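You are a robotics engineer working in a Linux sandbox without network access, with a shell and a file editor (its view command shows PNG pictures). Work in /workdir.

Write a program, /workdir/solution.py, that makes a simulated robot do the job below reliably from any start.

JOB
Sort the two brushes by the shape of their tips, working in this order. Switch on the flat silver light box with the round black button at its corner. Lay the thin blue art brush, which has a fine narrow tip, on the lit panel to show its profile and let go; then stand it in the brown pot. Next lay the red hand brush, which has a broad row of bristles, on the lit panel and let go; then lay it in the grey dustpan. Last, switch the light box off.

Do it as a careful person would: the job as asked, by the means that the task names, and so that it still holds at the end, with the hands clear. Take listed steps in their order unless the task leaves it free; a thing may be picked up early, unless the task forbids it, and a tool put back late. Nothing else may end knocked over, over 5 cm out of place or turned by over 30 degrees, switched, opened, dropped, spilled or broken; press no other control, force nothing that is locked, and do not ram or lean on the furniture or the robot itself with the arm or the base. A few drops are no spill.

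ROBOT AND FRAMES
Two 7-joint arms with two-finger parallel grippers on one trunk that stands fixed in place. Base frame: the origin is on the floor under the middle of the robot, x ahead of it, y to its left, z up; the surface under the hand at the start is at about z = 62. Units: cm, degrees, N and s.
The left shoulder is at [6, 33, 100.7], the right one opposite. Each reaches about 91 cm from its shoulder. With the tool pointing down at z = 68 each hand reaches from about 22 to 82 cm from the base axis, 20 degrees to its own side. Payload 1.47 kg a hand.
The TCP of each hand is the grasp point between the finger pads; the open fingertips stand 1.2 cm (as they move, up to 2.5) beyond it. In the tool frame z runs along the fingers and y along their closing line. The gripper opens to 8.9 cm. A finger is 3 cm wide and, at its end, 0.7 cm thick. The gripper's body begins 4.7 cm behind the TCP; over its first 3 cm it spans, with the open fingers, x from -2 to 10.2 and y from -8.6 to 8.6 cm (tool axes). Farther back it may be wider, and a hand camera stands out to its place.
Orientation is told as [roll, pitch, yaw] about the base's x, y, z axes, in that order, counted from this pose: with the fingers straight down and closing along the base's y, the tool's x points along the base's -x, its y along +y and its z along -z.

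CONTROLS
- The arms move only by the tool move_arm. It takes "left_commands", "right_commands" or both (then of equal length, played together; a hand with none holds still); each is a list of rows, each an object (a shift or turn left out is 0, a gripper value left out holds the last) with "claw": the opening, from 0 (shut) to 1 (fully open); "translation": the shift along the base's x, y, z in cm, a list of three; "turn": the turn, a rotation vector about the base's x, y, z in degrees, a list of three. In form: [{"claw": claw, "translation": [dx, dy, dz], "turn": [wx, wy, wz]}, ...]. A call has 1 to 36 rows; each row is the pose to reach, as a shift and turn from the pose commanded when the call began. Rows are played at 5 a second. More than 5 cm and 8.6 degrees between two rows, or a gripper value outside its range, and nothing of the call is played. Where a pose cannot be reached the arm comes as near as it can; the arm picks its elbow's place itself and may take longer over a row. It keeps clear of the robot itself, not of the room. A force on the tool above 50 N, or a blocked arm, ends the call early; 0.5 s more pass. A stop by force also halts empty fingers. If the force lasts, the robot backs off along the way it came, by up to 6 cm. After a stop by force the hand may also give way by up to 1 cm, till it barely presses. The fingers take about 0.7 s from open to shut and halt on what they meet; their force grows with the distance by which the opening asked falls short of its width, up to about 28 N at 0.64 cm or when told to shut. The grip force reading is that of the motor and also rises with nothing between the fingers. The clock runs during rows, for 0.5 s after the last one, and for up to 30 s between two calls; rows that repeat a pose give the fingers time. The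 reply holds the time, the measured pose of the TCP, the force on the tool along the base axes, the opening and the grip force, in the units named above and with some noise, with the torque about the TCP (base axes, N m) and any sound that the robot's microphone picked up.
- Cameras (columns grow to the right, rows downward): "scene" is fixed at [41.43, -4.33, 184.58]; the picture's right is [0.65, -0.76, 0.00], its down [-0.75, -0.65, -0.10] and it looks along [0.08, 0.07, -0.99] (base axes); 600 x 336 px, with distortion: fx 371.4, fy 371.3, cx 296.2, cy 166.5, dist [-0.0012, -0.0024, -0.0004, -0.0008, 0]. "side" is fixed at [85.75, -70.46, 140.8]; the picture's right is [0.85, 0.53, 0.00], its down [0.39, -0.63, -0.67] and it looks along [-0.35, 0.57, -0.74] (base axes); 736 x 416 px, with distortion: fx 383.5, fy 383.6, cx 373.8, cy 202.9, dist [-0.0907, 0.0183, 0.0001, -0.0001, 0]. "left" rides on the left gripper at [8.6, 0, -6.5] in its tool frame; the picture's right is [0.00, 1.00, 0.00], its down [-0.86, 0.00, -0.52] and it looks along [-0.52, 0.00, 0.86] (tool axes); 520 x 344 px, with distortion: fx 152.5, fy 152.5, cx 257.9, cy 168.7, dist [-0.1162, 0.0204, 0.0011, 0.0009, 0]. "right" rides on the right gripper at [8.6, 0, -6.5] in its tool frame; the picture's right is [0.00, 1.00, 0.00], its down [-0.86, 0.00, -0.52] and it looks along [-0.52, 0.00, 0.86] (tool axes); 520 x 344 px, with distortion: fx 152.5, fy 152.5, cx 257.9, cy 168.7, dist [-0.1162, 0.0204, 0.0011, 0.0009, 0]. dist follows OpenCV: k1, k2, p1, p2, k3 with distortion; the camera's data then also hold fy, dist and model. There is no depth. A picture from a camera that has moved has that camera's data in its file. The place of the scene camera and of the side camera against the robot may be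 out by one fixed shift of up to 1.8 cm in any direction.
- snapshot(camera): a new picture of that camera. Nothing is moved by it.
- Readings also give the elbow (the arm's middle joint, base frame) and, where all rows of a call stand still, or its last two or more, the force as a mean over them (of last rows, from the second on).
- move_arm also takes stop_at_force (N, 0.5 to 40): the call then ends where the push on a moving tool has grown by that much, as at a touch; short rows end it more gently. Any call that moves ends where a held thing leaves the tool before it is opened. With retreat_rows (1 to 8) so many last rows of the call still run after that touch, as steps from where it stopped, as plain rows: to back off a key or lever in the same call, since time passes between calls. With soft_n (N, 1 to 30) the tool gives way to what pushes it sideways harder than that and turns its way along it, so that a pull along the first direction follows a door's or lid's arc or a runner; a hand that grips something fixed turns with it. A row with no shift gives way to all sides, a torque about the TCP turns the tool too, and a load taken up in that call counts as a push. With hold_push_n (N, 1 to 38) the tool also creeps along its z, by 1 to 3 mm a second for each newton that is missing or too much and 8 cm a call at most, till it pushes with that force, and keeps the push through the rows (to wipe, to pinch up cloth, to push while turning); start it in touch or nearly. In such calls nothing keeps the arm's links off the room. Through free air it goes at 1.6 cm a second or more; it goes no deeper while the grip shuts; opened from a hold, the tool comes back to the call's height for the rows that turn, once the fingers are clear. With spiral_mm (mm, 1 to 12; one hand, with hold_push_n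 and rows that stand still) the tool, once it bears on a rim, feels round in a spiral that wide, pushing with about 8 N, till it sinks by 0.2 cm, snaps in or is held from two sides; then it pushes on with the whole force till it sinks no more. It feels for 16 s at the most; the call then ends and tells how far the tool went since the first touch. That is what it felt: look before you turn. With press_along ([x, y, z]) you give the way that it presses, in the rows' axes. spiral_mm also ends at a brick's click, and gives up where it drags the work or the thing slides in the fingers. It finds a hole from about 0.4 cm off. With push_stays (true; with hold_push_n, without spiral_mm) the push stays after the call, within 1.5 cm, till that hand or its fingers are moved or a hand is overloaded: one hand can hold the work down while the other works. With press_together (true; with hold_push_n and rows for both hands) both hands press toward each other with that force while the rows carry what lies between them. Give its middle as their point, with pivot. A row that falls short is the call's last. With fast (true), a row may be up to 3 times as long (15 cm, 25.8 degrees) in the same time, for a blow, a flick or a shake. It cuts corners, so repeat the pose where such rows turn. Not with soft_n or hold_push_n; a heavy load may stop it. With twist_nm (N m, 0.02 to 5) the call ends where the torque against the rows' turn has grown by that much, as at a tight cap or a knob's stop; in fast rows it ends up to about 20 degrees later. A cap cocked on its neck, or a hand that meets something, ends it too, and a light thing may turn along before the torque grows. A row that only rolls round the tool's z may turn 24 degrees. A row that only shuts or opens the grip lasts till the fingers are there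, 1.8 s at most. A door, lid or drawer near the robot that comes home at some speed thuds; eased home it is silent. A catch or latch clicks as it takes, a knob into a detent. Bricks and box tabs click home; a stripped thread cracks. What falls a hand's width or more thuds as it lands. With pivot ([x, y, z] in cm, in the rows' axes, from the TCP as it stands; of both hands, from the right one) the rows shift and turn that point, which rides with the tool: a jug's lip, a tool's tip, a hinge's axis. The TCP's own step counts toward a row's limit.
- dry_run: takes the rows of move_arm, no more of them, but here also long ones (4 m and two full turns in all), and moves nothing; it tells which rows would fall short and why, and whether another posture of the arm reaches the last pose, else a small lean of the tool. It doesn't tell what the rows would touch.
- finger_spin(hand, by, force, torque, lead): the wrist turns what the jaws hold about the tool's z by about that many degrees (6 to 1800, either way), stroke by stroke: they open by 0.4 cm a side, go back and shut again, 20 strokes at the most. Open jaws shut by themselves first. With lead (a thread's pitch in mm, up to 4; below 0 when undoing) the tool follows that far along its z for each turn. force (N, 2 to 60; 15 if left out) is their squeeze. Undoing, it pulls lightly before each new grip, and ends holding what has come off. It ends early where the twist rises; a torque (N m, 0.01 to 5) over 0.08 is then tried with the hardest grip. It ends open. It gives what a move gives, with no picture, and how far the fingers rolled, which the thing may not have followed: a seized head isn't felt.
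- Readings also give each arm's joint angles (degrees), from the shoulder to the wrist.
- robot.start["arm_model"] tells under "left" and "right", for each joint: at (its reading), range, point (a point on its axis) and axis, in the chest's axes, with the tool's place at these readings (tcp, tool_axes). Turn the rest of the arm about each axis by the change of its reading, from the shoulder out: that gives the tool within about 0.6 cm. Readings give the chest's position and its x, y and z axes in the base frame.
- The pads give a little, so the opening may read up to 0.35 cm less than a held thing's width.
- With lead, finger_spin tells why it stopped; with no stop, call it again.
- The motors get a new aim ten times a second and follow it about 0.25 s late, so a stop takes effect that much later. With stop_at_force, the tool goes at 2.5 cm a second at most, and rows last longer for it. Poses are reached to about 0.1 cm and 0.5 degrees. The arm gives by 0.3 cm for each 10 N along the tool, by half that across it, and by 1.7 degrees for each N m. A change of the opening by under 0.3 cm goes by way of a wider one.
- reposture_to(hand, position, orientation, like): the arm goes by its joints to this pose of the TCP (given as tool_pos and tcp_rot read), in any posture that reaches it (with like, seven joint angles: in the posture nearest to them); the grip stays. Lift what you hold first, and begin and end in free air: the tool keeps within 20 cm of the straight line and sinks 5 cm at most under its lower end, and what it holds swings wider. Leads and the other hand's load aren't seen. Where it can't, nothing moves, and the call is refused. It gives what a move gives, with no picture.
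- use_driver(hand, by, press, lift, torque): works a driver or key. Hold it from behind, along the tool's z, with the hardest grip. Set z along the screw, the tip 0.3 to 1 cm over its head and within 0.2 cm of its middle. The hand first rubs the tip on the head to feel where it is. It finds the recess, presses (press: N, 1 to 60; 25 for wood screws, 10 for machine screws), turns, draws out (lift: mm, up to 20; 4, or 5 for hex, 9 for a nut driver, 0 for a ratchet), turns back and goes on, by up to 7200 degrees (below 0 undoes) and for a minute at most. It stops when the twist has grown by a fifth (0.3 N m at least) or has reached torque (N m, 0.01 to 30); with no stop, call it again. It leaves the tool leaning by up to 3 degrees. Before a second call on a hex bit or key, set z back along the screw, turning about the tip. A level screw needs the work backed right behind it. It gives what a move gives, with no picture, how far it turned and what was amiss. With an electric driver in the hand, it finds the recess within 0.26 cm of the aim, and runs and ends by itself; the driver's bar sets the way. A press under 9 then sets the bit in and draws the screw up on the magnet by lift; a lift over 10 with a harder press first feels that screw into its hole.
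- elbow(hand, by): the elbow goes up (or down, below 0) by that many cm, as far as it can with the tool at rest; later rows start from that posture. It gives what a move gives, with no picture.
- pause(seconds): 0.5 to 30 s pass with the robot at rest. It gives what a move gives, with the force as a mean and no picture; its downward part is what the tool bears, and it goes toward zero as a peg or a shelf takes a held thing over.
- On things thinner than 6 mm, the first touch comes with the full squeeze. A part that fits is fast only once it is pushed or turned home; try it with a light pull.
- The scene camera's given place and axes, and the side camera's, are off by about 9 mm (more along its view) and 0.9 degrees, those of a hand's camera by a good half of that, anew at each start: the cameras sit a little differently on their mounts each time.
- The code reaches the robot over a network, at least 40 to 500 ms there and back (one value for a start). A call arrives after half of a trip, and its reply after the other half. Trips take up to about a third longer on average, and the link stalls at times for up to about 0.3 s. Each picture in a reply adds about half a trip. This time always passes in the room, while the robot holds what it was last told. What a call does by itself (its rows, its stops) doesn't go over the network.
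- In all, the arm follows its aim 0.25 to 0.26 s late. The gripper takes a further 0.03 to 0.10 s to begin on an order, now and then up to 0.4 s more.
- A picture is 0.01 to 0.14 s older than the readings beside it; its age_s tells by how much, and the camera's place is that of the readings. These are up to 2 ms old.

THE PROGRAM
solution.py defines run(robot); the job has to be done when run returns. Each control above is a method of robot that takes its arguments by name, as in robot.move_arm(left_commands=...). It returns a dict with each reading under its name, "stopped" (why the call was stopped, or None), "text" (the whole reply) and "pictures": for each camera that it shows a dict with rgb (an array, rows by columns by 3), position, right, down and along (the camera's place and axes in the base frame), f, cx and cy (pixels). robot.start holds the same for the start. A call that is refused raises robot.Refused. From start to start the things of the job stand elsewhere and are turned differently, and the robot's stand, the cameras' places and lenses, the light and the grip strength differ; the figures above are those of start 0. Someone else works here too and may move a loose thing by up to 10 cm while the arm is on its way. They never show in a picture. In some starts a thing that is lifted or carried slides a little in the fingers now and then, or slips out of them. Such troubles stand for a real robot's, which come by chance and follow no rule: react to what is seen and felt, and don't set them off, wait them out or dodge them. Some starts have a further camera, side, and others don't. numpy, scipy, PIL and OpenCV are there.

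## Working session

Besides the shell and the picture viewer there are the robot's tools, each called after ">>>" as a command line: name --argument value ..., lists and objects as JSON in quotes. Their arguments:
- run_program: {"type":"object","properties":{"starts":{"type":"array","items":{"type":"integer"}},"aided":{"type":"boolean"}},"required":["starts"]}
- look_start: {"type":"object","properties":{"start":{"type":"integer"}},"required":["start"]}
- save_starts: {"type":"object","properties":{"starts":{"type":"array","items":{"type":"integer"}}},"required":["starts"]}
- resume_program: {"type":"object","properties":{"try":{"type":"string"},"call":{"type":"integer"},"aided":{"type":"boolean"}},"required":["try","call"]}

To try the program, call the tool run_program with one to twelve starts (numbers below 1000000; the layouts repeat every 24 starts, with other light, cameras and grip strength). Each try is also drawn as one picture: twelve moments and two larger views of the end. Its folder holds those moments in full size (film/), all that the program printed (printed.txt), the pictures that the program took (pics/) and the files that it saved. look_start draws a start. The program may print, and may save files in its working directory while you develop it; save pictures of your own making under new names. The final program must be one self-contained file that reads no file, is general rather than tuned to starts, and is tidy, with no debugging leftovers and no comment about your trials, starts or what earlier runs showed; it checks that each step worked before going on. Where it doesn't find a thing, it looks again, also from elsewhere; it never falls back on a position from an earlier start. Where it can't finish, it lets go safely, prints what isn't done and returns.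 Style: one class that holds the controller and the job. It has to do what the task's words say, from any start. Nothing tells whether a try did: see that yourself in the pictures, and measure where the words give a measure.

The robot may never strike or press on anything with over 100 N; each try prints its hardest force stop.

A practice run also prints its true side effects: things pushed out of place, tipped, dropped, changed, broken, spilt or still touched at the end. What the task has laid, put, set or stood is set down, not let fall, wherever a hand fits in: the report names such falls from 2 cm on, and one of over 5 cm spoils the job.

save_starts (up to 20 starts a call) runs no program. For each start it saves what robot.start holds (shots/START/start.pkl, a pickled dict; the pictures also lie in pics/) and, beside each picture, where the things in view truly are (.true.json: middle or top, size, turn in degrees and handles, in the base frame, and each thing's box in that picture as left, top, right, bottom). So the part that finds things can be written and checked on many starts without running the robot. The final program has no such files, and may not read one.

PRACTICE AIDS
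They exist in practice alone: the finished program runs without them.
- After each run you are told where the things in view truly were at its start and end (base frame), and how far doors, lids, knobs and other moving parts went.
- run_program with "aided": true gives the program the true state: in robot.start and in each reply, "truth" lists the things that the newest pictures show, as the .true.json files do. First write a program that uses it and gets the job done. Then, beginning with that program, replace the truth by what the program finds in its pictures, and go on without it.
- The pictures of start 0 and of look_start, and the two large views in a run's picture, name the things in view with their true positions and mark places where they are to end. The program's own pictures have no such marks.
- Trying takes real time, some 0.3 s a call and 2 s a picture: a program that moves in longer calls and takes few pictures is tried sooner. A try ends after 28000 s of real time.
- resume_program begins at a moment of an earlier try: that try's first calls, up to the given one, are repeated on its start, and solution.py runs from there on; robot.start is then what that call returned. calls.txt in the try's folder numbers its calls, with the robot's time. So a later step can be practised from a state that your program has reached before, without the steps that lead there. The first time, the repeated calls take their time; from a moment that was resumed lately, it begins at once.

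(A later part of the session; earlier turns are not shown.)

```bash
cd /workdir && cat src/30_vision.py
```

```text
    # ------------------------------------------------------------------ cameras

    @staticmethod
    def distort(view, x, y):
        k1, k2, p1, p2, k3 = view["dist"]
        square = x * x + y * y
        gain = 1 + square * (k1 + square * (k2 + square * k3))
        return (x * gain + 2 * p1 * x * y + p2 * (square + 2 * x * x),
                y * gain + 2 * p2 * x * y + p1 * (square + 2 * y * y))

    def project(self, view, points):
        """Columns and rows of base-frame points; those behind the lens fall outside the picture."""
        seen = (points - view["origin"]).astype(np.float32) @ view["axes"].T.astype(np.float32)
        depth = np.maximum(seen[..., 2], 1e-3)
        x, y = np.clip(seen[..., 0] / depth, -3, 3), np.clip(seen[..., 1] / depth, -3, 3)
        x, y = self.distort(view, x, y)
        return x * view["f"][0] + view["centre"][0], y * view["f"][1] + view["centre"][1]

    def unproject(self, view, pixels):
        """Unit rays of pixels, in the camera's axes."""
        goal = (pixels - view["centre"]) / view["f"]
        plain = goal.copy()
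        for _ in range(40):
            plain += 0.5 * (goal - np.stack(self.distort(view, plain[..., 0], plain[..., 1]), -1))
        rays = np.concatenate([plain, np.ones_like(plain[..., :1])], -1)
        return rays / np.linalg.norm(rays, axis=-1, keepdims=True)

    def lens(self, camera, picture):
        axes = np.array([picture["right"], picture["down"], picture["along"]], float)
        axes /= np.linalg.norm(axes, axis=1, keepdims=True)
        return {"camera": camera, "axes": axes,
                "origin": np.array(picture["position"]) + self.camera_shift.get(camera, np.zeros(3)) @ axes,
                "f": (float(picture["f"]), float(picture.get("fy", picture["f"]))),
                "centre": (float(picture["cx"]), float(picture["cy"])),
                "dist": [float(k) for k in picture.get("dist", np.zeros(5))]}

    def snapshot(self, camera):
        return self.robot.snapshot(camera=camera)["pictures"][camera]

    def look(self, camera):
        return self.make_view(camera, self.snapshot(camera))

    def calibrate(self, hand, pictures):
        """Correct a hand camera's place by where it sees the open fingertips."""
        levels = [picture["rgb"].max(2).astype(np.float32) for picture in pictures]
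        levels = [level / max(np.percentile(level[200:280, 140:380], 10), 1) for level in levels]
        for level in [np.max(levels, 0)] + levels:
            dark = cv2.morphologyEx((level[175:] < 1.55).astype(np.uint8), cv2.MORPH_OPEN, np.ones((3, 3)))
            labels = cv2.connectedComponents(dark)[1]
            tips = []
            for first, last in ((150, 230), (285, 365)):
                counts = np.bincount(labels[60:90, first:last].ravel(), minlength=2)
                rows, columns = np.nonzero(labels[:, first:last] == counts[1:].argmax() + 1)
                if len(rows):
                    tips.append([first + columns[rows < rows.min() + 5].mean(), 175 + rows.min()])
            if len(tips) < 2 or abs(tips[0][1] - tips[1][1]) > 3 or tips[0][1] < 180:
                continue
            view = self.lens(hand, pictures[-1])
            tcp, tool = self.measured(hand)
            rays = self.unproject(view, np.array(tips)) @ view["axes"]
            across = np.eye(3) - rays[:, :, None] * rays[:, None]
            ends = tcp + FINGERTIPS @ tool.T
            shift = np.linalg.solve(across.sum(0), np.einsum("nij,nj->i", across, ends)) - view["origin"]
            if np.linalg.norm(shift) < 2.5:
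                self.camera_shift[hand] += view["axes"] @ shift
                return

    def unhidden(self, view, rays):
        """Which rays pass the arms and what they hold."""
        clear = np.ones(rays.shape[:2], bool)
        for hand in HANDS:
            balls = self.present_balls(hand)
            own = hand == view["camera"]
            for *middle, radius in balls[len(LINK_BALLS):-3] if own else balls:
                offset = middle - view["origin"]
                room = offset @ offset - (radius + (0.2 if own else 1.0)) ** 2
                if room > 0:
                    clear &= rays @ offset < np.sqrt(room)
        return clear

    def wood_tone(self, camera, tones, on_desk):
        """The desk's log colour, against which all colours are judged whatever the light."""
        if camera not in self.wood:
            bright = tones[tones[..., 1] > np.percentile(tones[..., 1], 40)]
            warmth = bright[:, 0] - bright[:, 2]
            grey = np.median(bright[warmth < np.percentile(warmth, 40)], 0)
            self.wood[camera] = grey - grey[1] + WOOD_TONE
        for slack in (0.06, 0.04):
            change = tones - self.wood[camera]
            alike = on_desk & (np.abs(np.diff(change)) < slack).all(-1) & (np.abs(change[..., 1]) < 0.7)
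            if alike.sum() > 200:
                self.wood[camera] = np.median(tones[alike], 0)
        return self.wood[camera]

    def make_view(self, camera, picture):
        """A picture with its lens and, for each colour, a map from -1 (no) over 0 (hidden) to 1."""
        view = self.lens(camera, picture)
        rgb = picture["rgb"]
        height, width = rgb.shape[:2]
        if camera not in self.rays:
            pixels = np.stack(np.meshgrid(np.arange(1.0, width, 3), np.arange(1.0, height, 3)), -1)
            self.rays[camera] = self.unproject(view, pixels)
        rays = self.rays[camera] @ view["axes"]
        clear = self.unhidden(view, rays)
        ground = view["origin"] + rays * (view["origin"][2] - DESK_Z) / np.maximum(-rays[..., 2:], 1e-3)
        tone = np.log(cv2.GaussianBlur(rgb.astype(np.float32), (0, 0), 0.6) + 3)
        tone -= self.wood_tone(camera, tone[1::3, 1::3], clear & self.on_desk(ground, 0)).astype(np.float32)
        light = tone.mean(2)
        red_green, green_blue = tone[..., 0] - tone[..., 1], tone[..., 1] - tone[..., 2]
        warmth = red_green + green_blue
        ramp = self.ramp
        level = rgb.astype(np.float32).mean(2)
        around = cv2.morphologyEx(level, cv2.MORPH_CLOSE, np.ones((13, 13)))
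        white = ramp(level, 200, 220)
        streak = ramp(around - level, 8, 50) * ramp(around, 205, 220)  # a thin shadow on the lit panel
        glare = ramp(cv2.blur(white, (45, 45)), 0.0, 0.4)  # which washes colours out
        red = ramp((red_green - np.maximum(green_blue, 0)) * (1 + glare), 0.18, 0.45)
        olive = ramp((green_blue - red_green) * (1 + glare), 0.03, 0.13) * ramp(-red_green, -0.14, -0.08)
        neutral = np.maximum(ramp(-warmth, 0.10, 0.28), white)
        colours = {
            "wood": ramp(-np.abs(warmth), -0.28, -0.10) * ramp(-red_green, -0.25, -0.12) * ramp(light, -0.7, -0.4),
            "warm": ramp(warmth, -0.25, 0.0),
            "silver": neutral * ramp(light, -0.35, -0.1),
            "grey": neutral * ramp(-light, -0.3, -0.1) * ramp(light, -1.0, -0.6),
            "black": ramp(-light, 0.45, 0.95) * ramp(-red_green, -0.3, -0.1),
            "dark": ramp(-light, -0.05, 0.65),
            "red": red,
            "maroon": ramp(red_green, 0.05, 0.2) * ramp(-green_blue, 0.0, 0.1),
            "brown": ramp(green_blue, 0.05, 0.2) * ramp(red_green, -0.02, 0.08),
            "bristly": ramp(cv2.blur(np.maximum(olive, streak * (1 - red)), (5, 5)), 0.05, 0.45),
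            "cool": np.maximum(ramp(-warmth, 0.0, 0.8) * (1 - white), streak),
            "blue": np.maximum(ramp(-green_blue, 0.22, 0.42) * ramp(-warmth, 0.3, 0.5), streak),
            "white": white,
        }
        seen = np.kron(clear, np.ones((3, 3), np.float32))
        seen = cv2.copyMakeBorder(seen, 0, 3, 0, 3, cv2.BORDER_REPLICATE)[:height, :width]
        view["maps"] = {name: (2 * value - 1).astype(np.float32) * seen for name, value in colours.items()}
        view["maps"].update(seen=np.ascontiguousarray(seen), tone=tone, level=level)
        return view

    def sample(self, view, points, *names):
        """The named maps' values where base-frame points appear."""
        columns, rows = self.project(view, points)
        count = columns.size
        block = [np.resize(axis.astype(np.float32), (count // 1024 + 1, 1024)) for axis in (columns, rows)]
        values = [cv2.remap(view["maps"][name], *block, cv2.INTER_LINEAR) for name in names]
        values = [v.reshape(-1, *v.shape[2:])[:count].reshape(columns.shape + v.shape[2:]) for v in values]
        return values[0] if len(names) == 1 else values

    # ------------------------------------------------------------------ finding things

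    def make_shapes(self):
        """For each form of a thing: the least score, search steps (cm, degrees), turn of symmetry, and parts.

        A part is (colour, weight, points); a weight below 0 says that the colour is absent there.
        """
        grid, span = self.grid, np.linspace

        def ring(radius, z, count=16):
            return radius * self.heading(np.arange(count) * 360 / count) + [0, 0, z]

        def frame(x, y, z):
            return np.vstack([grid([-x, x], span(-y, y, 14), z), grid(span(-x, x, 11), [-y, y], z)])

        def ends(reach):
            return np.vstack([grid(reach, 0, 5.2), grid(np.negative(reach), 0, 7.0)])

        shaft = span(-7.5, 7.5, 14)
        head, handle = span(-0.5, 13.4, 10), span(-13.4, -2.5, 8)
        leaning = span([3.0, 0, 8.8], [6.6, 0, 13.6], 8)  # the shaft above the pot's rim
        beside = np.vstack([leaning + step for step in ([0, 1, 0], [0, -1, 0], [0.8, 0, -0.6], [-0.8, 0, 0.6])])
        shapes = {
            "light box": (0.5, 2.0, 6, 180, [
                ("silver", 3, np.vstack([frame(15.3, 20.3, 2.2), frame(8, 12, 2.2)[::3]])),
                ("wood", 1, frame(17.8, 22.8, 1.0)), ("silver", -2, frame(17.0, 22.0, 1.5))]),
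            "lit panel": (0.5, 1.5, 6, 180, [
                ("white", 1, np.vstack([frame(*PANEL_HALF - inset, BOX_HEIGHT) for inset in (0.8, 3)])),
                ("white", -1, frame(*PANEL_HALF + 0.8, BOX_HEIGHT))]),
            "button": (0.35, 0.3, 360, 360, [
                ("dark", 1, np.vstack([ring(0.55, 0, 8), ring(0.25, 0, 4)])), ("dark", -1, ring(1.3, 0))]),
            "art brush": (0.22, 0.4, 3, 180, [
                ("cool", 3, grid(shaft, 0, ART_RADIUS)), ("blue", 2, grid(shaft, 0, ART_RADIUS)),
                ("cool", -3, grid(shaft, [-1.0, 1.0], ART_RADIUS)),
                ("blue", -0.5, grid([-9.2, -8.6, 8.6, 9.2], 0, ART_RADIUS))]),
            "standing brush": (0.45, 0.5, 5, 360, [("blue", 1, leaning), ("blue", -0.5, beside)]),
            "hand brush": (0.55, 0.8, 5, 360, [
                ("red", 3, grid(head, [-1.0, 0, 1.0], 5.6)), ("red", 2, grid(handle, [-0.4, 0.4], 6.7)),
                ("red", -2, grid(head, [-2.6, 2.6], 5.6)), ("red", -2, grid(handle, [-1.7, 1.7], 6.7)),
                ("red", 1, ends([13.0, 13.4, 13.8])), ("red", -1, ends([14.6, 15.2, 16.0])),
                ("wood", -1, grid(span(1, 11, 6), 0, [2, 3.5]))]),
            "brush on its back": (0.67, 0.8, 5, 360, [
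                ("bristly", 4, grid(span(-0.5, 13.4, 9), [-2.0, 2.0], 5.4)), ("red", 3, grid(handle[1:-2], 0, 1.2)),
                ("bristly", -2, grid([-2.2, -3.0, 15.0, 15.8], [-2.4, 2.4], 6.2)),
                ("red", -1, grid(handle[:-2], [-1.8, 1.8], 1.2)), ("red", -2, grid(head[1:-1], 0, 6.0)),
                ("white", -1, grid(head[1:], [-1.0, 1.0], 2.0))]),
            "pot": (0.4, 0.8, 360, 360, [
                ("brown", 2, np.vstack([ring(2.7, z, 8) for z in (1, 3, 5)])), ("brown", 2, ring(3.2, 8.2)),
                ("brown", -2, ring(4.5, 8.5)), ("brown", -1, ring(4.3, 0.3))]),
            "dustpan": (0.5, 1.2, 5, 360, [
                ("grey", 2, grid([1, 5, 9], span(-9, 9, 5), 0.3)), ("grey", 1, grid(12.2, span(-10, 10, 9), 0.3)),
                ("black", 3, grid([13.7, 16.5], span(-11.3, 11.3, 9), 0.3)),
                ("black", -1, grid(17.9, span(-11, 11, 9), 0)),
                ("black", -1, grid([15.5, 16.7], [-13.0, 13.0], 0)),
                ("grey", 1, grid(span(-15, -6, 6), 0, 5.3)),
                ("wood", 1, grid(span(-15, -9, 4), [-2.5, 2.5], 5.3))]),
        }
        grip = span([-13.2, 4.0, 2.2], [-2.5, 3.35, 2.2], 9)
        parts = [("red", 3, grid(head, 2.3, 3.4)), ("red", 2, grip), ("bristly", 3, grid(head, [-1.6, 0.4], 3.0)),
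                 ("red", -2, grid(head, 0.8, 3.4)), ("red", -1, grid(head[2:], 4.2, 1.0)),
                 ("red", -2, np.vstack([grip + [0, 1.6, 0], grip - [0, 1.6, 0]])),
                 ("red", 1, np.array([[13.2, 2.3, 3.4], [-13.5, 4.0, 1.8]])),
                 ("red", -1, np.array([[15.1, 2.3, 2.0], [-15.0, 4.0, 1.8]]))]
        for form, back in ON_SIDE.items():
            shapes[form] = (0.5, 0.8, 5, 360, [(*part[:2], part[2] * [1, back, 1]) for part in parts])
        return shapes

    def agreement(self, view, parts, poses):
        """How well a thing at these poses explains the picture (-1 to 1), and the share in sight."""
        total = sum(abs(weight) for _, weight, _ in parts)
        score, share = 0.0, 0.0
        for colour, weight, points in parts:
            value, seen = self.sample(view, self.to_base(poses[:, None], points), colour, "seen")
            score = score + weight * value.mean(1) / total
            share = share + abs(weight) * seen.mean(1) / total
        return score, share

    def match(self, view, form, middle, radius, least_share=0.5):
        """The pose within a radius that best explains the picture: (pose, score, share in sight), or None."""
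        least_score, step, turn, symmetry, parts = self.shapes[form]
        offsets = self.grid(*[np.arange(-radius, radius + step / 2, step)] * 2, 0)
        places = middle[:3] + offsets[np.linalg.norm(offsets, axis=1) <= radius + step]
        places = places[self.on_desk(places, 3.0)]
        if not len(places):
            return None
        if form != "button":
            places[:, 2] = DESK_Z if form in LOOKS["light box"] else self.ground(places)
        colour, _, points = parts[0]
        promise = self.sample(view, places + [0, 0, points[:, 2].mean()], colour)
        places = places[np.argsort(-promise)[:1000]]
        yaws = np.arange(0, symmetry, turn)
        poses = np.column_stack([np.repeat(places, len(yaws), 0), np.tile(yaws, len(places))])
        if form in LOOKS_ONCE_HANDLED["hand brush"] and "hand brush" in self.handled:
            poses[:, 2] = np.maximum(*[self.ground(self.to_base(poses, [x, 0, 0])) for x in (HAND_BALANCE, 12)])
        sparse = [(colour, weight, points[::1 + len(points) // 20]) for colour, weight, points in parts]
        scores = self.agreement(view, sparse, poses)[0]
        around = np.arange(-2, 3) / 2
        nudges = self.grid(around * step, around * step, 0, around * turn if turn < 360 else 0)
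        found = []
        for _ in range(4):
            pose = poses[scores.argmax()]
            alike = np.abs(self.wrap(poses[:, 3] - pose[3])) < 20
            scores[alike & (np.linalg.norm(poses[:, :2] - pose[:2], axis=1) < 4 * step)] = -1
            for scale in (1.5, 1.0, 0.5, 0.3):
                trials = pose + nudges * scale
                value = self.agreement(view, parts, trials)[0]
                weight = np.exp((value - value.max()) / 0.004)
                pose = weight @ trials / weight.sum()
            score, share = self.agreement(view, parts, pose[None])
            found.append((pose, float(score[0]), float(share[0])))
        pose, score, share = max(found, key=lambda hit: hit[1])
        if share < least_share or score < share * (least_score + 0.3 * (1 - share)):
            return None
        return pose, score, share

    def fit_desk(self, views):
        """The desk's pose, square to the light box, from its back and side edges."""
        def edges(x, y):
            return np.vstack([self.grid(np.linspace(-30, 30, 16), [-y, y], 0),
                              self.grid(x, np.linspace(-44, 44, 23), 0)])

        parts = [("warm", -np.sign(offset), edges(*DESK_HALF + offset)) for offset in (-3, -1, 1, 3)]
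        box = self.things["light box"]
        box = box + [0, 0, 0, 180 * (self.heading(box[3]) @ box[:3] < 0)]
        poses = self.compose(box, self.grid(np.arange(-18, 19), np.arange(-27, 28), 0, 0))
        return poses[sum(self.agreement(view, parts, poses)[0] for view in views).argmax()]

    def on_desk(self, places, beyond):
        if "desk" not in self.things:
            return (places[..., 0] > 12) & (np.hypot(places[..., 0], places[..., 1]) < 110)
        return (np.abs(self.to_local(self.things["desk"], places)[..., :2]) < DESK_HALF + beyond).all(-1)

    def ground(self, places):
        """The height of the desk or the light box under these places."""
        on_box = (np.abs(self.to_local(self.things["light box"], places)[..., :2]) < BOX_HALF).all(-1)
        return DESK_Z + BOX_HEIGHT * on_box

    def face_box(self, view, pose):
        """Turn a light box's outline so that its button is at the right corner."""
        if "light box" in self.things:
            return pose + [0, 0, 0, 180 * (abs(self.wrap(pose[3] - self.things["light box"][3])) > 90)]
        best, faced = 0, None
        for turned in (pose, pose + [0, 0, 0, 180]):
            hit = self.match(view, "button", self.to_base(turned, BUTTON), 2.0)
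            if hit and hit[1] > best:
                best, faced = hit[1], turned
        return faced

    def art_brush_fits(self, view, shaft):
        """Poses of the art brush on the line of its shaft, and how well each fits the colours along it."""
        along = np.arange(-20, 20, 0.2)
        strip = self.to_base(shaft, self.grid(along, np.linspace(-1.4, 1.4, 15), ART_RADIUS))
        tone, seen = self.sample(view, strip.reshape(-1, 15, 3), "tone", "seen")
        left, right = tone[:, :2].mean(1), tone[:, -2:].mean(1)
        plain = (seen.min(1) > 0.9) & (np.abs(left - right).max(1) < 0.35)
        contrast = tone.mean(1) - (left + right) / 2
        measured = np.stack([contrast[:, 2] - contrast[:, 0], -contrast.mean(1)]) * plain
        middles, sides = self.grid(np.arange(-9, 9, 0.1), [1, -1]).T
        places = sides[:, None] * (along - middles[:, None])
        expected = np.stack([np.interp(places, ART_PROFILE[0], row) for row in ART_PROFILE[1:]], 1) * plain
        sizes = np.linalg.norm(expected, axis=2) * np.linalg.norm(measured, axis=1)
        fits = ((expected * measured).sum(2) / np.maximum(sizes, 1e-6)) @ [0.6, 0.4]
        return self.compose(shaft, np.column_stack([middles, 0 * middles, 0 * middles, 90 - 90 * sides])), fits

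    def find_lamp(self, views):
        """Keep clear of the dark red shade over the desk: the space that looks so from every side."""
        points = self.to_base(self.things["desk"], self.grid(
            np.arange(-30, 36, 1.5), np.arange(-48, 55, 1.5), np.arange(20, 52, 1.5)))
        votes = np.array([self.sample(view, points, "maroon") for view in views])
        hull = points[((votes > 0.3).sum(0) >= 2) & (votes > -0.3).all(0)]
        if len(hull) < 40:
            return False
        middle = np.median(hull, 0)
        hull = hull[np.linalg.norm(hull - middle, axis=1) < 13]
        self.things["lamp"] = np.append(hull.mean(0), 0)
        self.solids["lamp"] = (5.0, [(0, 0, 1, 0, 0, 9, 8)])
        return True

    def spot(self, view, name, form, reach, least_share):
        """Look for one form of a thing, within reach of where it was or anywhere: (pose, score, share), or None."""
        if form == "standing brush":
            return self.match(view, form, self.things["pot"], 0.5, least_share)
        middle, radius = (self.things[name], reach) if reach else (np.array([45, 0, DESK_Z]), 95)
        hit = self.match(view, form, middle, radius, least_share)
        if not hit:
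            return None
        pose = hit[0]
        if name == "light box":
            pose = self.face_box(view, pose)
            if form == "lit panel" and pose is not None:
                pose = self.compose(pose, [-PANEL_MIDDLE[0], 0, 0, 0])
        elif form == "art brush":
            poses, fits = self.art_brush_fits(view, pose)
            pose = poses[fits.argmax()] if fits.max() > 0.7 else None
        return None if pose is None else (pose, *hit[1:])

    def notice(self, views, name, reach=None, least_share=0.65):
        """Update a thing's pose from the best of these pictures; tells whether any showed it."""
        found = []
        for view in views:
            for form in (LOOKS_ONCE_HANDLED if name in self.handled else LOOKS).get(name, [name]):
                hit = self.spot(view, name, form, reach, least_share)
                if hit:
                    pose, score, share = hit
                    distance = np.linalg.norm(pose[:3] - view["origin"])
                    doubt = (0.3 + 0.0006 * distance ** 2 if view["camera"] in HANDS else 3.0) / share ** 3
                    found.append((score - 0.05 * doubt, doubt, form if form in self.solids else name, pose))
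        if not found:
            return False
        _, doubt, form, pose = max(found, key=lambda hit: hit[0])
        known = self.doubt.get(name, np.inf)
        if doubt <= known + 0.3 or not self.near(pose, self.things[name], doubt + known):
            self.things[name], self.form[name], self.doubt[name] = pose, form, doubt
        return True
```

```bash
cd /workdir && cat src/40_plan.py src/50_move.py
```

```text
    # ------------------------------------------------------------------ planning

    @staticmethod
    def strain(gap, margin):
        """A cost that is slight where a gap exceeds its margin, and 10 where none is left."""
        return 10 * np.exp(np.minimum(-3 * gap / margin, 4))

    def crowding(self, balls, without=()):
        """The cost of each row of balls for coming near the room and the things."""
        cost = np.zeros(len(balls))
        balls = balls.astype(np.float32)
        for name, pose in self.things.items():
            if name in without or name == self.held:
                continue
            margin, blocks = self.solids[self.form.get(name, name)]
            local = self.to_local(pose, balls[..., :3]).astype(np.float32)
            gap = np.inf
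            for block in np.array(blocks, np.float32):
                beyond = np.maximum(np.abs(local - block[:3]) - block[3:6], 0)
                flat = np.maximum(np.hypot(beyond[..., 0], beyond[..., 1]) - block[6], 0)
                gap = np.minimum(gap, np.hypot(flat, beyond[..., 2]))
            cost += self.strain((gap - balls[..., 3]).min(1), margin)
        return cost

    def awkwardness(self, hand, joints, misses, carried, without=()):
        """The cost of rows of joint angles: reach, joint stops, the other arm, the room and the things."""
        low, high = self.arms[hand]["range"].T
        room = np.minimum(joints - low, high - joints)
        room[:, 3] = np.minimum(joints[:, 3] - 40, room[:, 3])
        balls = self.arm_balls(hand, joints, carried)
        other = self.resting_balls(HANDS[hand == "left"])
        own = balls[:, 1::2, None]
        apart = np.linalg.norm(own[..., :3] - other[:, :3], axis=3) - own[..., 3] - other[:, 3]
        return (self.strain(room, 18).sum(1) + 10 * misses + self.strain(apart.min((1, 2)), 8)
                + self.crowding(balls, without))

    def rest_pose(self, hand, inward=0.0, tilt=0.0):
        """A high pose near the shoulder; swung inward, the hand camera overlooks the desk."""
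        yaw = self.wrap(self.things["desk"][3]) - SIDE[hand] * inward
        wrist = self.arms[hand]["points"][1] + 31 * self.heading(yaw) + [0, 0, 34]
        return self.backed_off([*wrist, yaw + SIDE[hand] * 28, tilt], -25)

    def resting_balls(self, hand):
        joints = self.posture(hand, self.rest_pose(hand)[None])[0]
        return self.arm_balls(hand, joints, np.array([[0, 0, -5, 8.0], [0, 0, -15, 7.0]]))[0]

    def pose_cost(self, hand, poses, opening, without):
        """The cost of working at tool poses (any array of them), coming in along the fingers."""
        cost = 0.0
        for distance in (0, 5, HOVER):
            near = self.backed_off(poses.reshape(-1, 5), distance)
            cost = np.maximum(cost, self.awkwardness(
                hand, *self.posture(hand, near), self.hand_balls(opening), without))
        for failed, penalty in self.shunned[hand]:
            alike = np.abs(self.wrap(near[:, 3:] - failed[3:])).max(1) < 12
            cost += penalty * (alike & (np.linalg.norm(near[:, :3] - failed[:3], axis=1) < HOVER))
        return cost.reshape(poses.shape[:-1])

    def grasps(self, name):
        """Ways to hold a brush, as tool poses in its frame, and how much each is disliked."""
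        form = self.form[name]
        heights = TIP_HEIGHTS[form]
        if name == "art brush":
            along, flip, tilt, height = self.grid(
                [-6.5, -3.5, -1, 0.5, 2, 5.5], [0, 180], [-48, -35, -22, 0, 20], heights).T
            dislike = np.abs(along + 0.5) * 0.12 + (tilt / 36) ** 2
        else:
            along, flip, tilt, height = self.grid(
                [1, 3, 5.5] if form == name else [4.5, 6.5], [0, 180], [-42, -30, -15, 0, 15, 25], heights).T
            dislike = np.abs(along - HAND_BALANCE) * 0.4 + np.abs(tilt) * 0.03 + height - heights[0]
        grasps = np.column_stack([along, 0 * along, 0 * along, flip, tilt])
        grasps[:, 2] = height + FINGER_CORNER * np.abs(np.sin(np.radians(tilt)))
        return self.backed_off(grasps, self.finger_reach(WIDTH[form])), dislike

    def jaws(self, name, skew=0):
        return min(1.2 * WIDTH[self.form[name]] + 2.0 + 0.06 * abs(skew), FULL_OPENING)

    def taking_pose(self, name, grasp, skew):
        """The tool pose for a grasp. Fingers set askew turn the brush into line as they shut."""
        reach = self.finger_reach(WIDTH[self.form[name]])
        tips = self.backed_off(grasp, -reach) + [0, 0, 0, skew, 0]
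        return self.compose(self.things[name], self.backed_off(tips, reach))

    def panel_margin(self, name, local):
        """How far a brush at these poses in the light box's frame lies inside the panel's edge."""
        balls = self.thing_balls(name)
        middles = self.to_base(local[..., None, :], balls[:, :3]) - PANEL_MIDDLE
        return (PANEL_HALF - np.abs(middles[..., :2]) - balls[:, 3:]).min((-1, -2))

    def places(self, name, target):
        """Poses at which a brush can be put down at the target, and their costs."""
        if target == "pot":
            places = self.compose(self.things[target], self.grid(0, 0, 0, np.arange(0, 360, 15)))
            return places, np.zeros(len(places))
        if target == "light box":
            local = self.grid(np.arange(-9, 6, 2.0), np.arange(-12, 13, 3.0), BOX_HEIGHT, np.arange(0, 360, 15))
            cost = self.strain(self.panel_margin(name, local), 3.0)
        else:
            local = self.grid(np.arange(3, 11, 1.0), np.arange(-6, 7, 1.0), PAN_FLOOR, np.arange(0, 360, 10))
            cost = 0.06 * np.sum((local[:, :2] - PAN_MIDDLE[:2]) ** 2, 1)
        places, cost = self.compose(self.things[target], local[cost < 4]), cost[cost < 4]
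        balls = self.thing_balls(name)
        middles = self.to_base(places[:, None], balls[:, :3])
        placed = np.dstack([middles, np.broadcast_to(balls[:, 3], middles.shape[:2])])
        cost += self.crowding(placed, self.touched(name, target))
        good = np.flatnonzero(cost < cost.min() + 1.5)
        good = good[np.argsort(np.linalg.norm(places[good, :2], axis=1))[:200]]
        if target == "light box":
            cost[good] += self.onward_cost(name, places[good])
        good = good[np.argsort(cost[good], kind="stable")[:70]]
        return places[good], cost[good]

    @staticmethod
    def touched(name, support):
        """What the fingers may come right up to, at work on a brush that lies on this support."""
        return (name, support) if support == "light box" else (name,)

    def endings(self, hand, name, target, grasps, places):
        """Tool poses [grasp, place] that put a brush down at these places of the target, and their costs."""
        jaws, touched = self.jaws(name), self.touched(name, target)
        if target != "pot":
            poses = self.compose(places, grasps[:, None])
            return poses, self.pose_cost(hand, poses, jaws, touched)
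        cos, sin = np.cos(np.radians(LEAN)), np.sin(np.radians(LEAN))
        along, _, above, flip, tilt = (grasps + [ART_HALF, 0, -ART_RADIUS, 0, 0]).T
        upright = np.column_stack([0.4 + along * sin - above * cos, 0 * along,
                                   POT_FLOOR + along * cos + above * sin, flip, tilt + 90 - LEAN])
        poses = self.compose(places, upright[:, None])
        fit = (flip == 0) & (tilt < -20) & (np.abs(along - 13.5) < 2)
        cost = np.full(poses.shape[:2], 99.0)
        if fit.any():
            cost[fit] = np.maximum(*[self.pose_cost(hand, poses[fit] + [0, 0, rise, 0, 0], jaws, touched)
                                     for rise in (0, POT_HEIGHT + 2)])
        return poses, cost

    def onward_cost(self, name, places):
        """For places on the panel, the least cost of taking a brush from there to where it belongs."""
        grasps, dislike = self.grasps(name)
        homes, fitting = self.places(name, HOME[name])
        best = np.full(len(places), TOO_COSTLY)
        for hand in HANDS:
            ending = dislike + (fitting + self.endings(hand, name, HOME[name], grasps, homes)[1]).min(1)
            fit = np.argsort(ending)[:min(12, (ending < TOO_COSTLY).sum())]
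            if len(fit):
                taking = self.endings(hand, name, "light box", grasps[fit], places)[1]
                best = np.minimum(best, (ending[fit, None] + taking).min(0))
        return best

    def plan_grasp(self, name, target):
        """The cost, hand, grasp and skew that best take a brush from where it lies to the target."""
        grasps, dislike = self.grasps(name)
        touched = self.touched(name, "light box" if self.things[name][2] > DESK_Z + 1 else "desk")
        places, fitting = self.places(name, target)
        skews = SKEWS.get(self.form[name], [0])
        plans = [(np.inf, None, None, 0)]
        for hand in HANDS:
            poses = self.wound(hand, [self.taking_pose(name, grasps, skew) for skew in skews])
            taking = dislike + [self.pose_cost(hand, row, self.jaws(name, skew), touched) + 2.5 * abs(skew) ** 0.2
                                for row, skew in zip(poses, skews)]
            fit = np.flatnonzero(taking.min(0) < 2 * TOO_COSTLY)
            if len(fit):
                way = taking[:, fit].argmin(0)
                ends, cost = self.endings(hand, name, target, grasps[fit], places)
                cost = taking[way, fit] + (cost + fitting + self.detour(hand, poses[way, fit, None], ends)).min(1)
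                plans.append((cost.min(), hand, grasps[fit[cost.argmin()]], skews[way[cost.argmin()]]))
        return min(plans, key=lambda plan: plan[0])

    def lies_badly(self, name):
        """Whether a brush had better be laid anew on the panel before it is taken to where it belongs."""
        cost = self.plan_grasp(name, HOME[name])[0]
        return cost > TOO_COSTLY / 2 and cost > self.plan_grasp(name, "light box")[0] + 2

    def plan_ending(self, target):
        """The cost and the tool pose at which the held brush is best put down at the target."""
        hand, name = self.holder, self.held
        places, fitting = self.places(name, target)
        ends, cost = self.endings(hand, name, target, self.grasp[None], places)
        cost = cost[0] + fitting + self.detour(hand, self.pose(hand), ends[0])
        return cost.min(), ends[0, cost.argmin()]

    def easiest(self, hand, poses):
        """Of some tool poses in free air, the one that suits the arm best, and its cost."""
        cost = self.awkwardness(hand, *self.posture(hand, poses), self.carried_balls(hand))
        cost += self.detour(hand, self.pose(hand), poses)
        return cost.min(), poses[cost.argmin()]

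    def detour(self, hand, start, ends):
        """A small cost for long ways and turns."""
        change = self.wound(hand, ends) - start
        return 0.02 * np.linalg.norm(change[..., :2], axis=-1) + 0.006 * np.abs(change[..., 3])

    def route(self, hand, goal):
        """The corners of a clear way for the tool from where it is to the goal."""
        start, goal = self.pose(hand), self.wound(hand, goal)
        middle = (start + goal) / 2
        routes = []
        for rise in (None, 0, 4, 9, 16):
            for aside in np.vstack([np.zeros(3), *[r * self.heading(np.arange(0, 360, 60)) for r in (9, 20)]]):
                corners = np.array([start, start, middle + [*aside, 0, 0], goal, goal])
                if rise is not None:
                    corners[1:4, 2] = max(start[2], goal[2]) + rise
                routes.append(corners)
                if aside.any() and rise in (0, 9):
                    routes.append(np.array([start, [*corners[2, :3], *start[3:]], corners[2],
                                            [*corners[2, :3], *goal[3:]], goal]))
        routes = np.array(routes)
        part = np.linspace(0, 1, 9)[1:, None]
        paths = (routes[:, :-1, None] * (1 - part) + routes[:, 1:, None] * part).reshape(len(routes), -1, 5)
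        joints, misses = self.follow(hand, self.joints(hand), paths)
        cost = self.awkwardness(hand, joints.reshape(-1, 7), 0.3 * misses.ravel(), self.carried_balls(hand))
        cost = cost.reshape(len(routes), -1)
        if hand == self.holder:
            cost += 1.5 * ~self.on_desk(paths[..., :3], -6.0)
        length = np.linalg.norm(np.diff(routes[..., :3], axis=1), axis=2).sum(1)
        swivel = np.abs(joints[:, -1, 2])  # of the elbow out of its upright plane
        best = (cost.max(1) + 2 * cost.mean(1) + 0.03 * length + 0.06 * swivel).argmin()
        if cost[best].max() > max(TOO_COSTLY, cost[best, 0] + 2):
            self.shunned[hand].append((goal, 10))
            raise RuntimeError(f"no clear way for the {hand} hand")
        return routes[best, 1:]

    # ------------------------------------------------------------------ moving

    def send(self, hand, poses, opening=None, **options):
        """Play tool poses as the rows of one call; returns why it was stopped, or None."""
        tcp, tool = self.aim[hand]
        turns = Rotation.from_matrix(self.tool_axes(poses) @ tool.T).as_rotvec(degrees=True)
        rows = [{"translation": (pose[:3] - tcp).tolist(), "turn": turn.tolist()} for pose, turn in zip(poses, turns)]
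        if opening is not None:
            rows = [dict(row, claw=opening / FULL_OPENING) for row in rows]
        self.readings.update(self.robot.move_arm(**{hand + "_commands": rows}, **options))
        self.aim[hand] = poses[-1, :3], self.tool_axes(poses[-1])
        tcp, tool = self.measured(hand)
        astray = np.linalg.norm(tcp - self.aim[hand][0]) > 0.8 or np.abs(tool - self.aim[hand][1]).max() > 0.04
        if self.readings["stopped"] or astray:
            self.aim[hand] = tcp, tool
        self.check_hold()
        return self.readings["stopped"]

    def glide(self, hand, corners, opening=None):
        """Move through free air along tool poses, starting and stopping gently."""
        corners = np.vstack([self.pose(hand), corners])
        change = np.diff(corners, axis=0)
        stride = 2.5 if hand == self.holder else 4.0
        rows = np.maximum(np.linalg.norm(change[:, :3], axis=1) / stride, np.linalg.norm(change[:, 3:], axis=1) / 7.5)
        marks = np.append(0, np.cumsum(rows + 1e-6))
        calls = int(np.ceil(marks[-1] / 21))
        share = marks[-1] / calls
        speed = np.array([0.25, 0.5, 0.75] + [1] * int(np.ceil(max(share - 3, 0))) + [0.75, 0.5, 0.25, 0])
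        for call in range(calls):
            times = share * (call + np.cumsum(speed) / speed.sum())
            poses = np.column_stack([np.interp(times, marks, column) for column in corners.T])
            if self.send(hand, poses, opening):
                raise RuntimeError(f"the {hand} arm was stopped on its way")
        if np.linalg.norm(self.pose(hand)[:3] - corners[-1, :3]) > 1.0:
            raise RuntimeError(f"the {hand} arm fell short")

    def shift(self, hand, goal):
        """Glide straight to a nearby tool pose."""
        self.glide(hand, [self.wound(hand, goal, self.joints(hand)[6])])

    def creep(self, hand, goal, force):
        """Move straight to a tool pose, slowing toward its end; tells whether a touch ended the move."""
        start, goal = self.pose(hand), self.wound(hand, goal, self.joints(hand)[6])
        self.way_back.setdefault(hand, start)
        length = max(np.linalg.norm((goal - start)[:3]), 0.1)
        left = np.concatenate([np.arange(length - 0.3, 1.6, -max(0.5, length / 26)), np.arange(1.4, -0.1, -0.2)])
        poses = goal + (start - goal) * (left[left < length] / length)[:, None]
        return bool(self.send(hand, poses, stop_at_force=force))

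    def withdraw(self, hand, goal=None):
        """Take a hand straight up from its work, the way it came or to a given pose."""
        came_from = self.way_back.pop(hand, None)
        goal = came_from if goal is None else goal
        if goal is not None:
            self.shift(hand, goal)

    def set_jaws(self, hand, opening, rows=1):
        """Open or shut the fingers with the tool at rest; more rows make it slower."""
        openings = np.linspace(self.opening(hand), opening, rows + 1)[1:]
        commands = [{"claw": float(np.clip(value / FULL_OPENING, 0, 1))} for value in openings]
        self.readings.update(self.robot.move_arm(**{hand + "_commands": commands}))

    def check_hold(self):
        if self.held and self.opening(self.holder) < 0.3 * WIDTH[self.form[self.held]]:
            name = self.let_go()
            self.doubt[name] = np.inf
            raise RuntimeError(f"the {name} is not in the fingers")

    def let_go(self):
        """Note that the held brush now lies where the hand had it; returns its name."""
        name, tool = self.held, self.pose(self.holder)
        pose = np.array([0, 0, 0, tool[3] - self.grasp[3]])
        pose[:3] = tool[:3] - self.to_base(pose, self.grasp[:3])
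        pose[2] = self.ground(pose[:3])
        self.things[name], self.doubt[name] = pose, 3.0
        self.holder = self.held = self.grasp = None
        return name

    def unswivel(self, hand):
        """Bring the elbow back above the arm if it has swung out to a side."""
        like = self.posture(hand, self.pose(hand)[None])[0][0]
        cost = self.awkwardness(hand, np.linspace(self.joints(hand), like, 9), 0, self.carried_balls(hand))
        if abs(self.joints(hand)[2]) > 30 and abs(like[6]) < 168 and cost.max() < max(TOO_COSTLY, cost[0] + 2):
            with suppress(self.robot.Refused):
                self.readings.update(self.robot.reposture_to(
                    hand=hand, position=self.readings[hand + "_tool_pos"],
                    orientation=self.readings[hand + "_tcp_rot"], like=like.tolist()))
                self.aim[hand] = self.measured(hand)

    def travel(self, hand, goal, opening=None):
        if 15 < abs(self.joints(hand)[2]) < 75:  # a leaning elbow would swing out farther on the way
            with suppress(self.robot.Refused):
                self.readings.update(self.robot.elbow(hand=hand, by=10))
        self.glide(hand, self.route(hand, goal), opening)

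    def rest(self, hand):
        goal = self.rest_pose(hand)
        if np.abs(self.pose(hand) - self.wound(hand, goal)).max() > 2:
            self.travel(hand, goal, None if hand == self.holder else FULL_OPENING)
            if hand != self.holder:
                self.unswivel(hand)

    def reach(self, hand, goal, opening=None):
        """Send a hand to a pose, with the other one out of its way."""
        self.rest(HANDS[hand == "left"])
        self.travel(hand, goal, opening)
```

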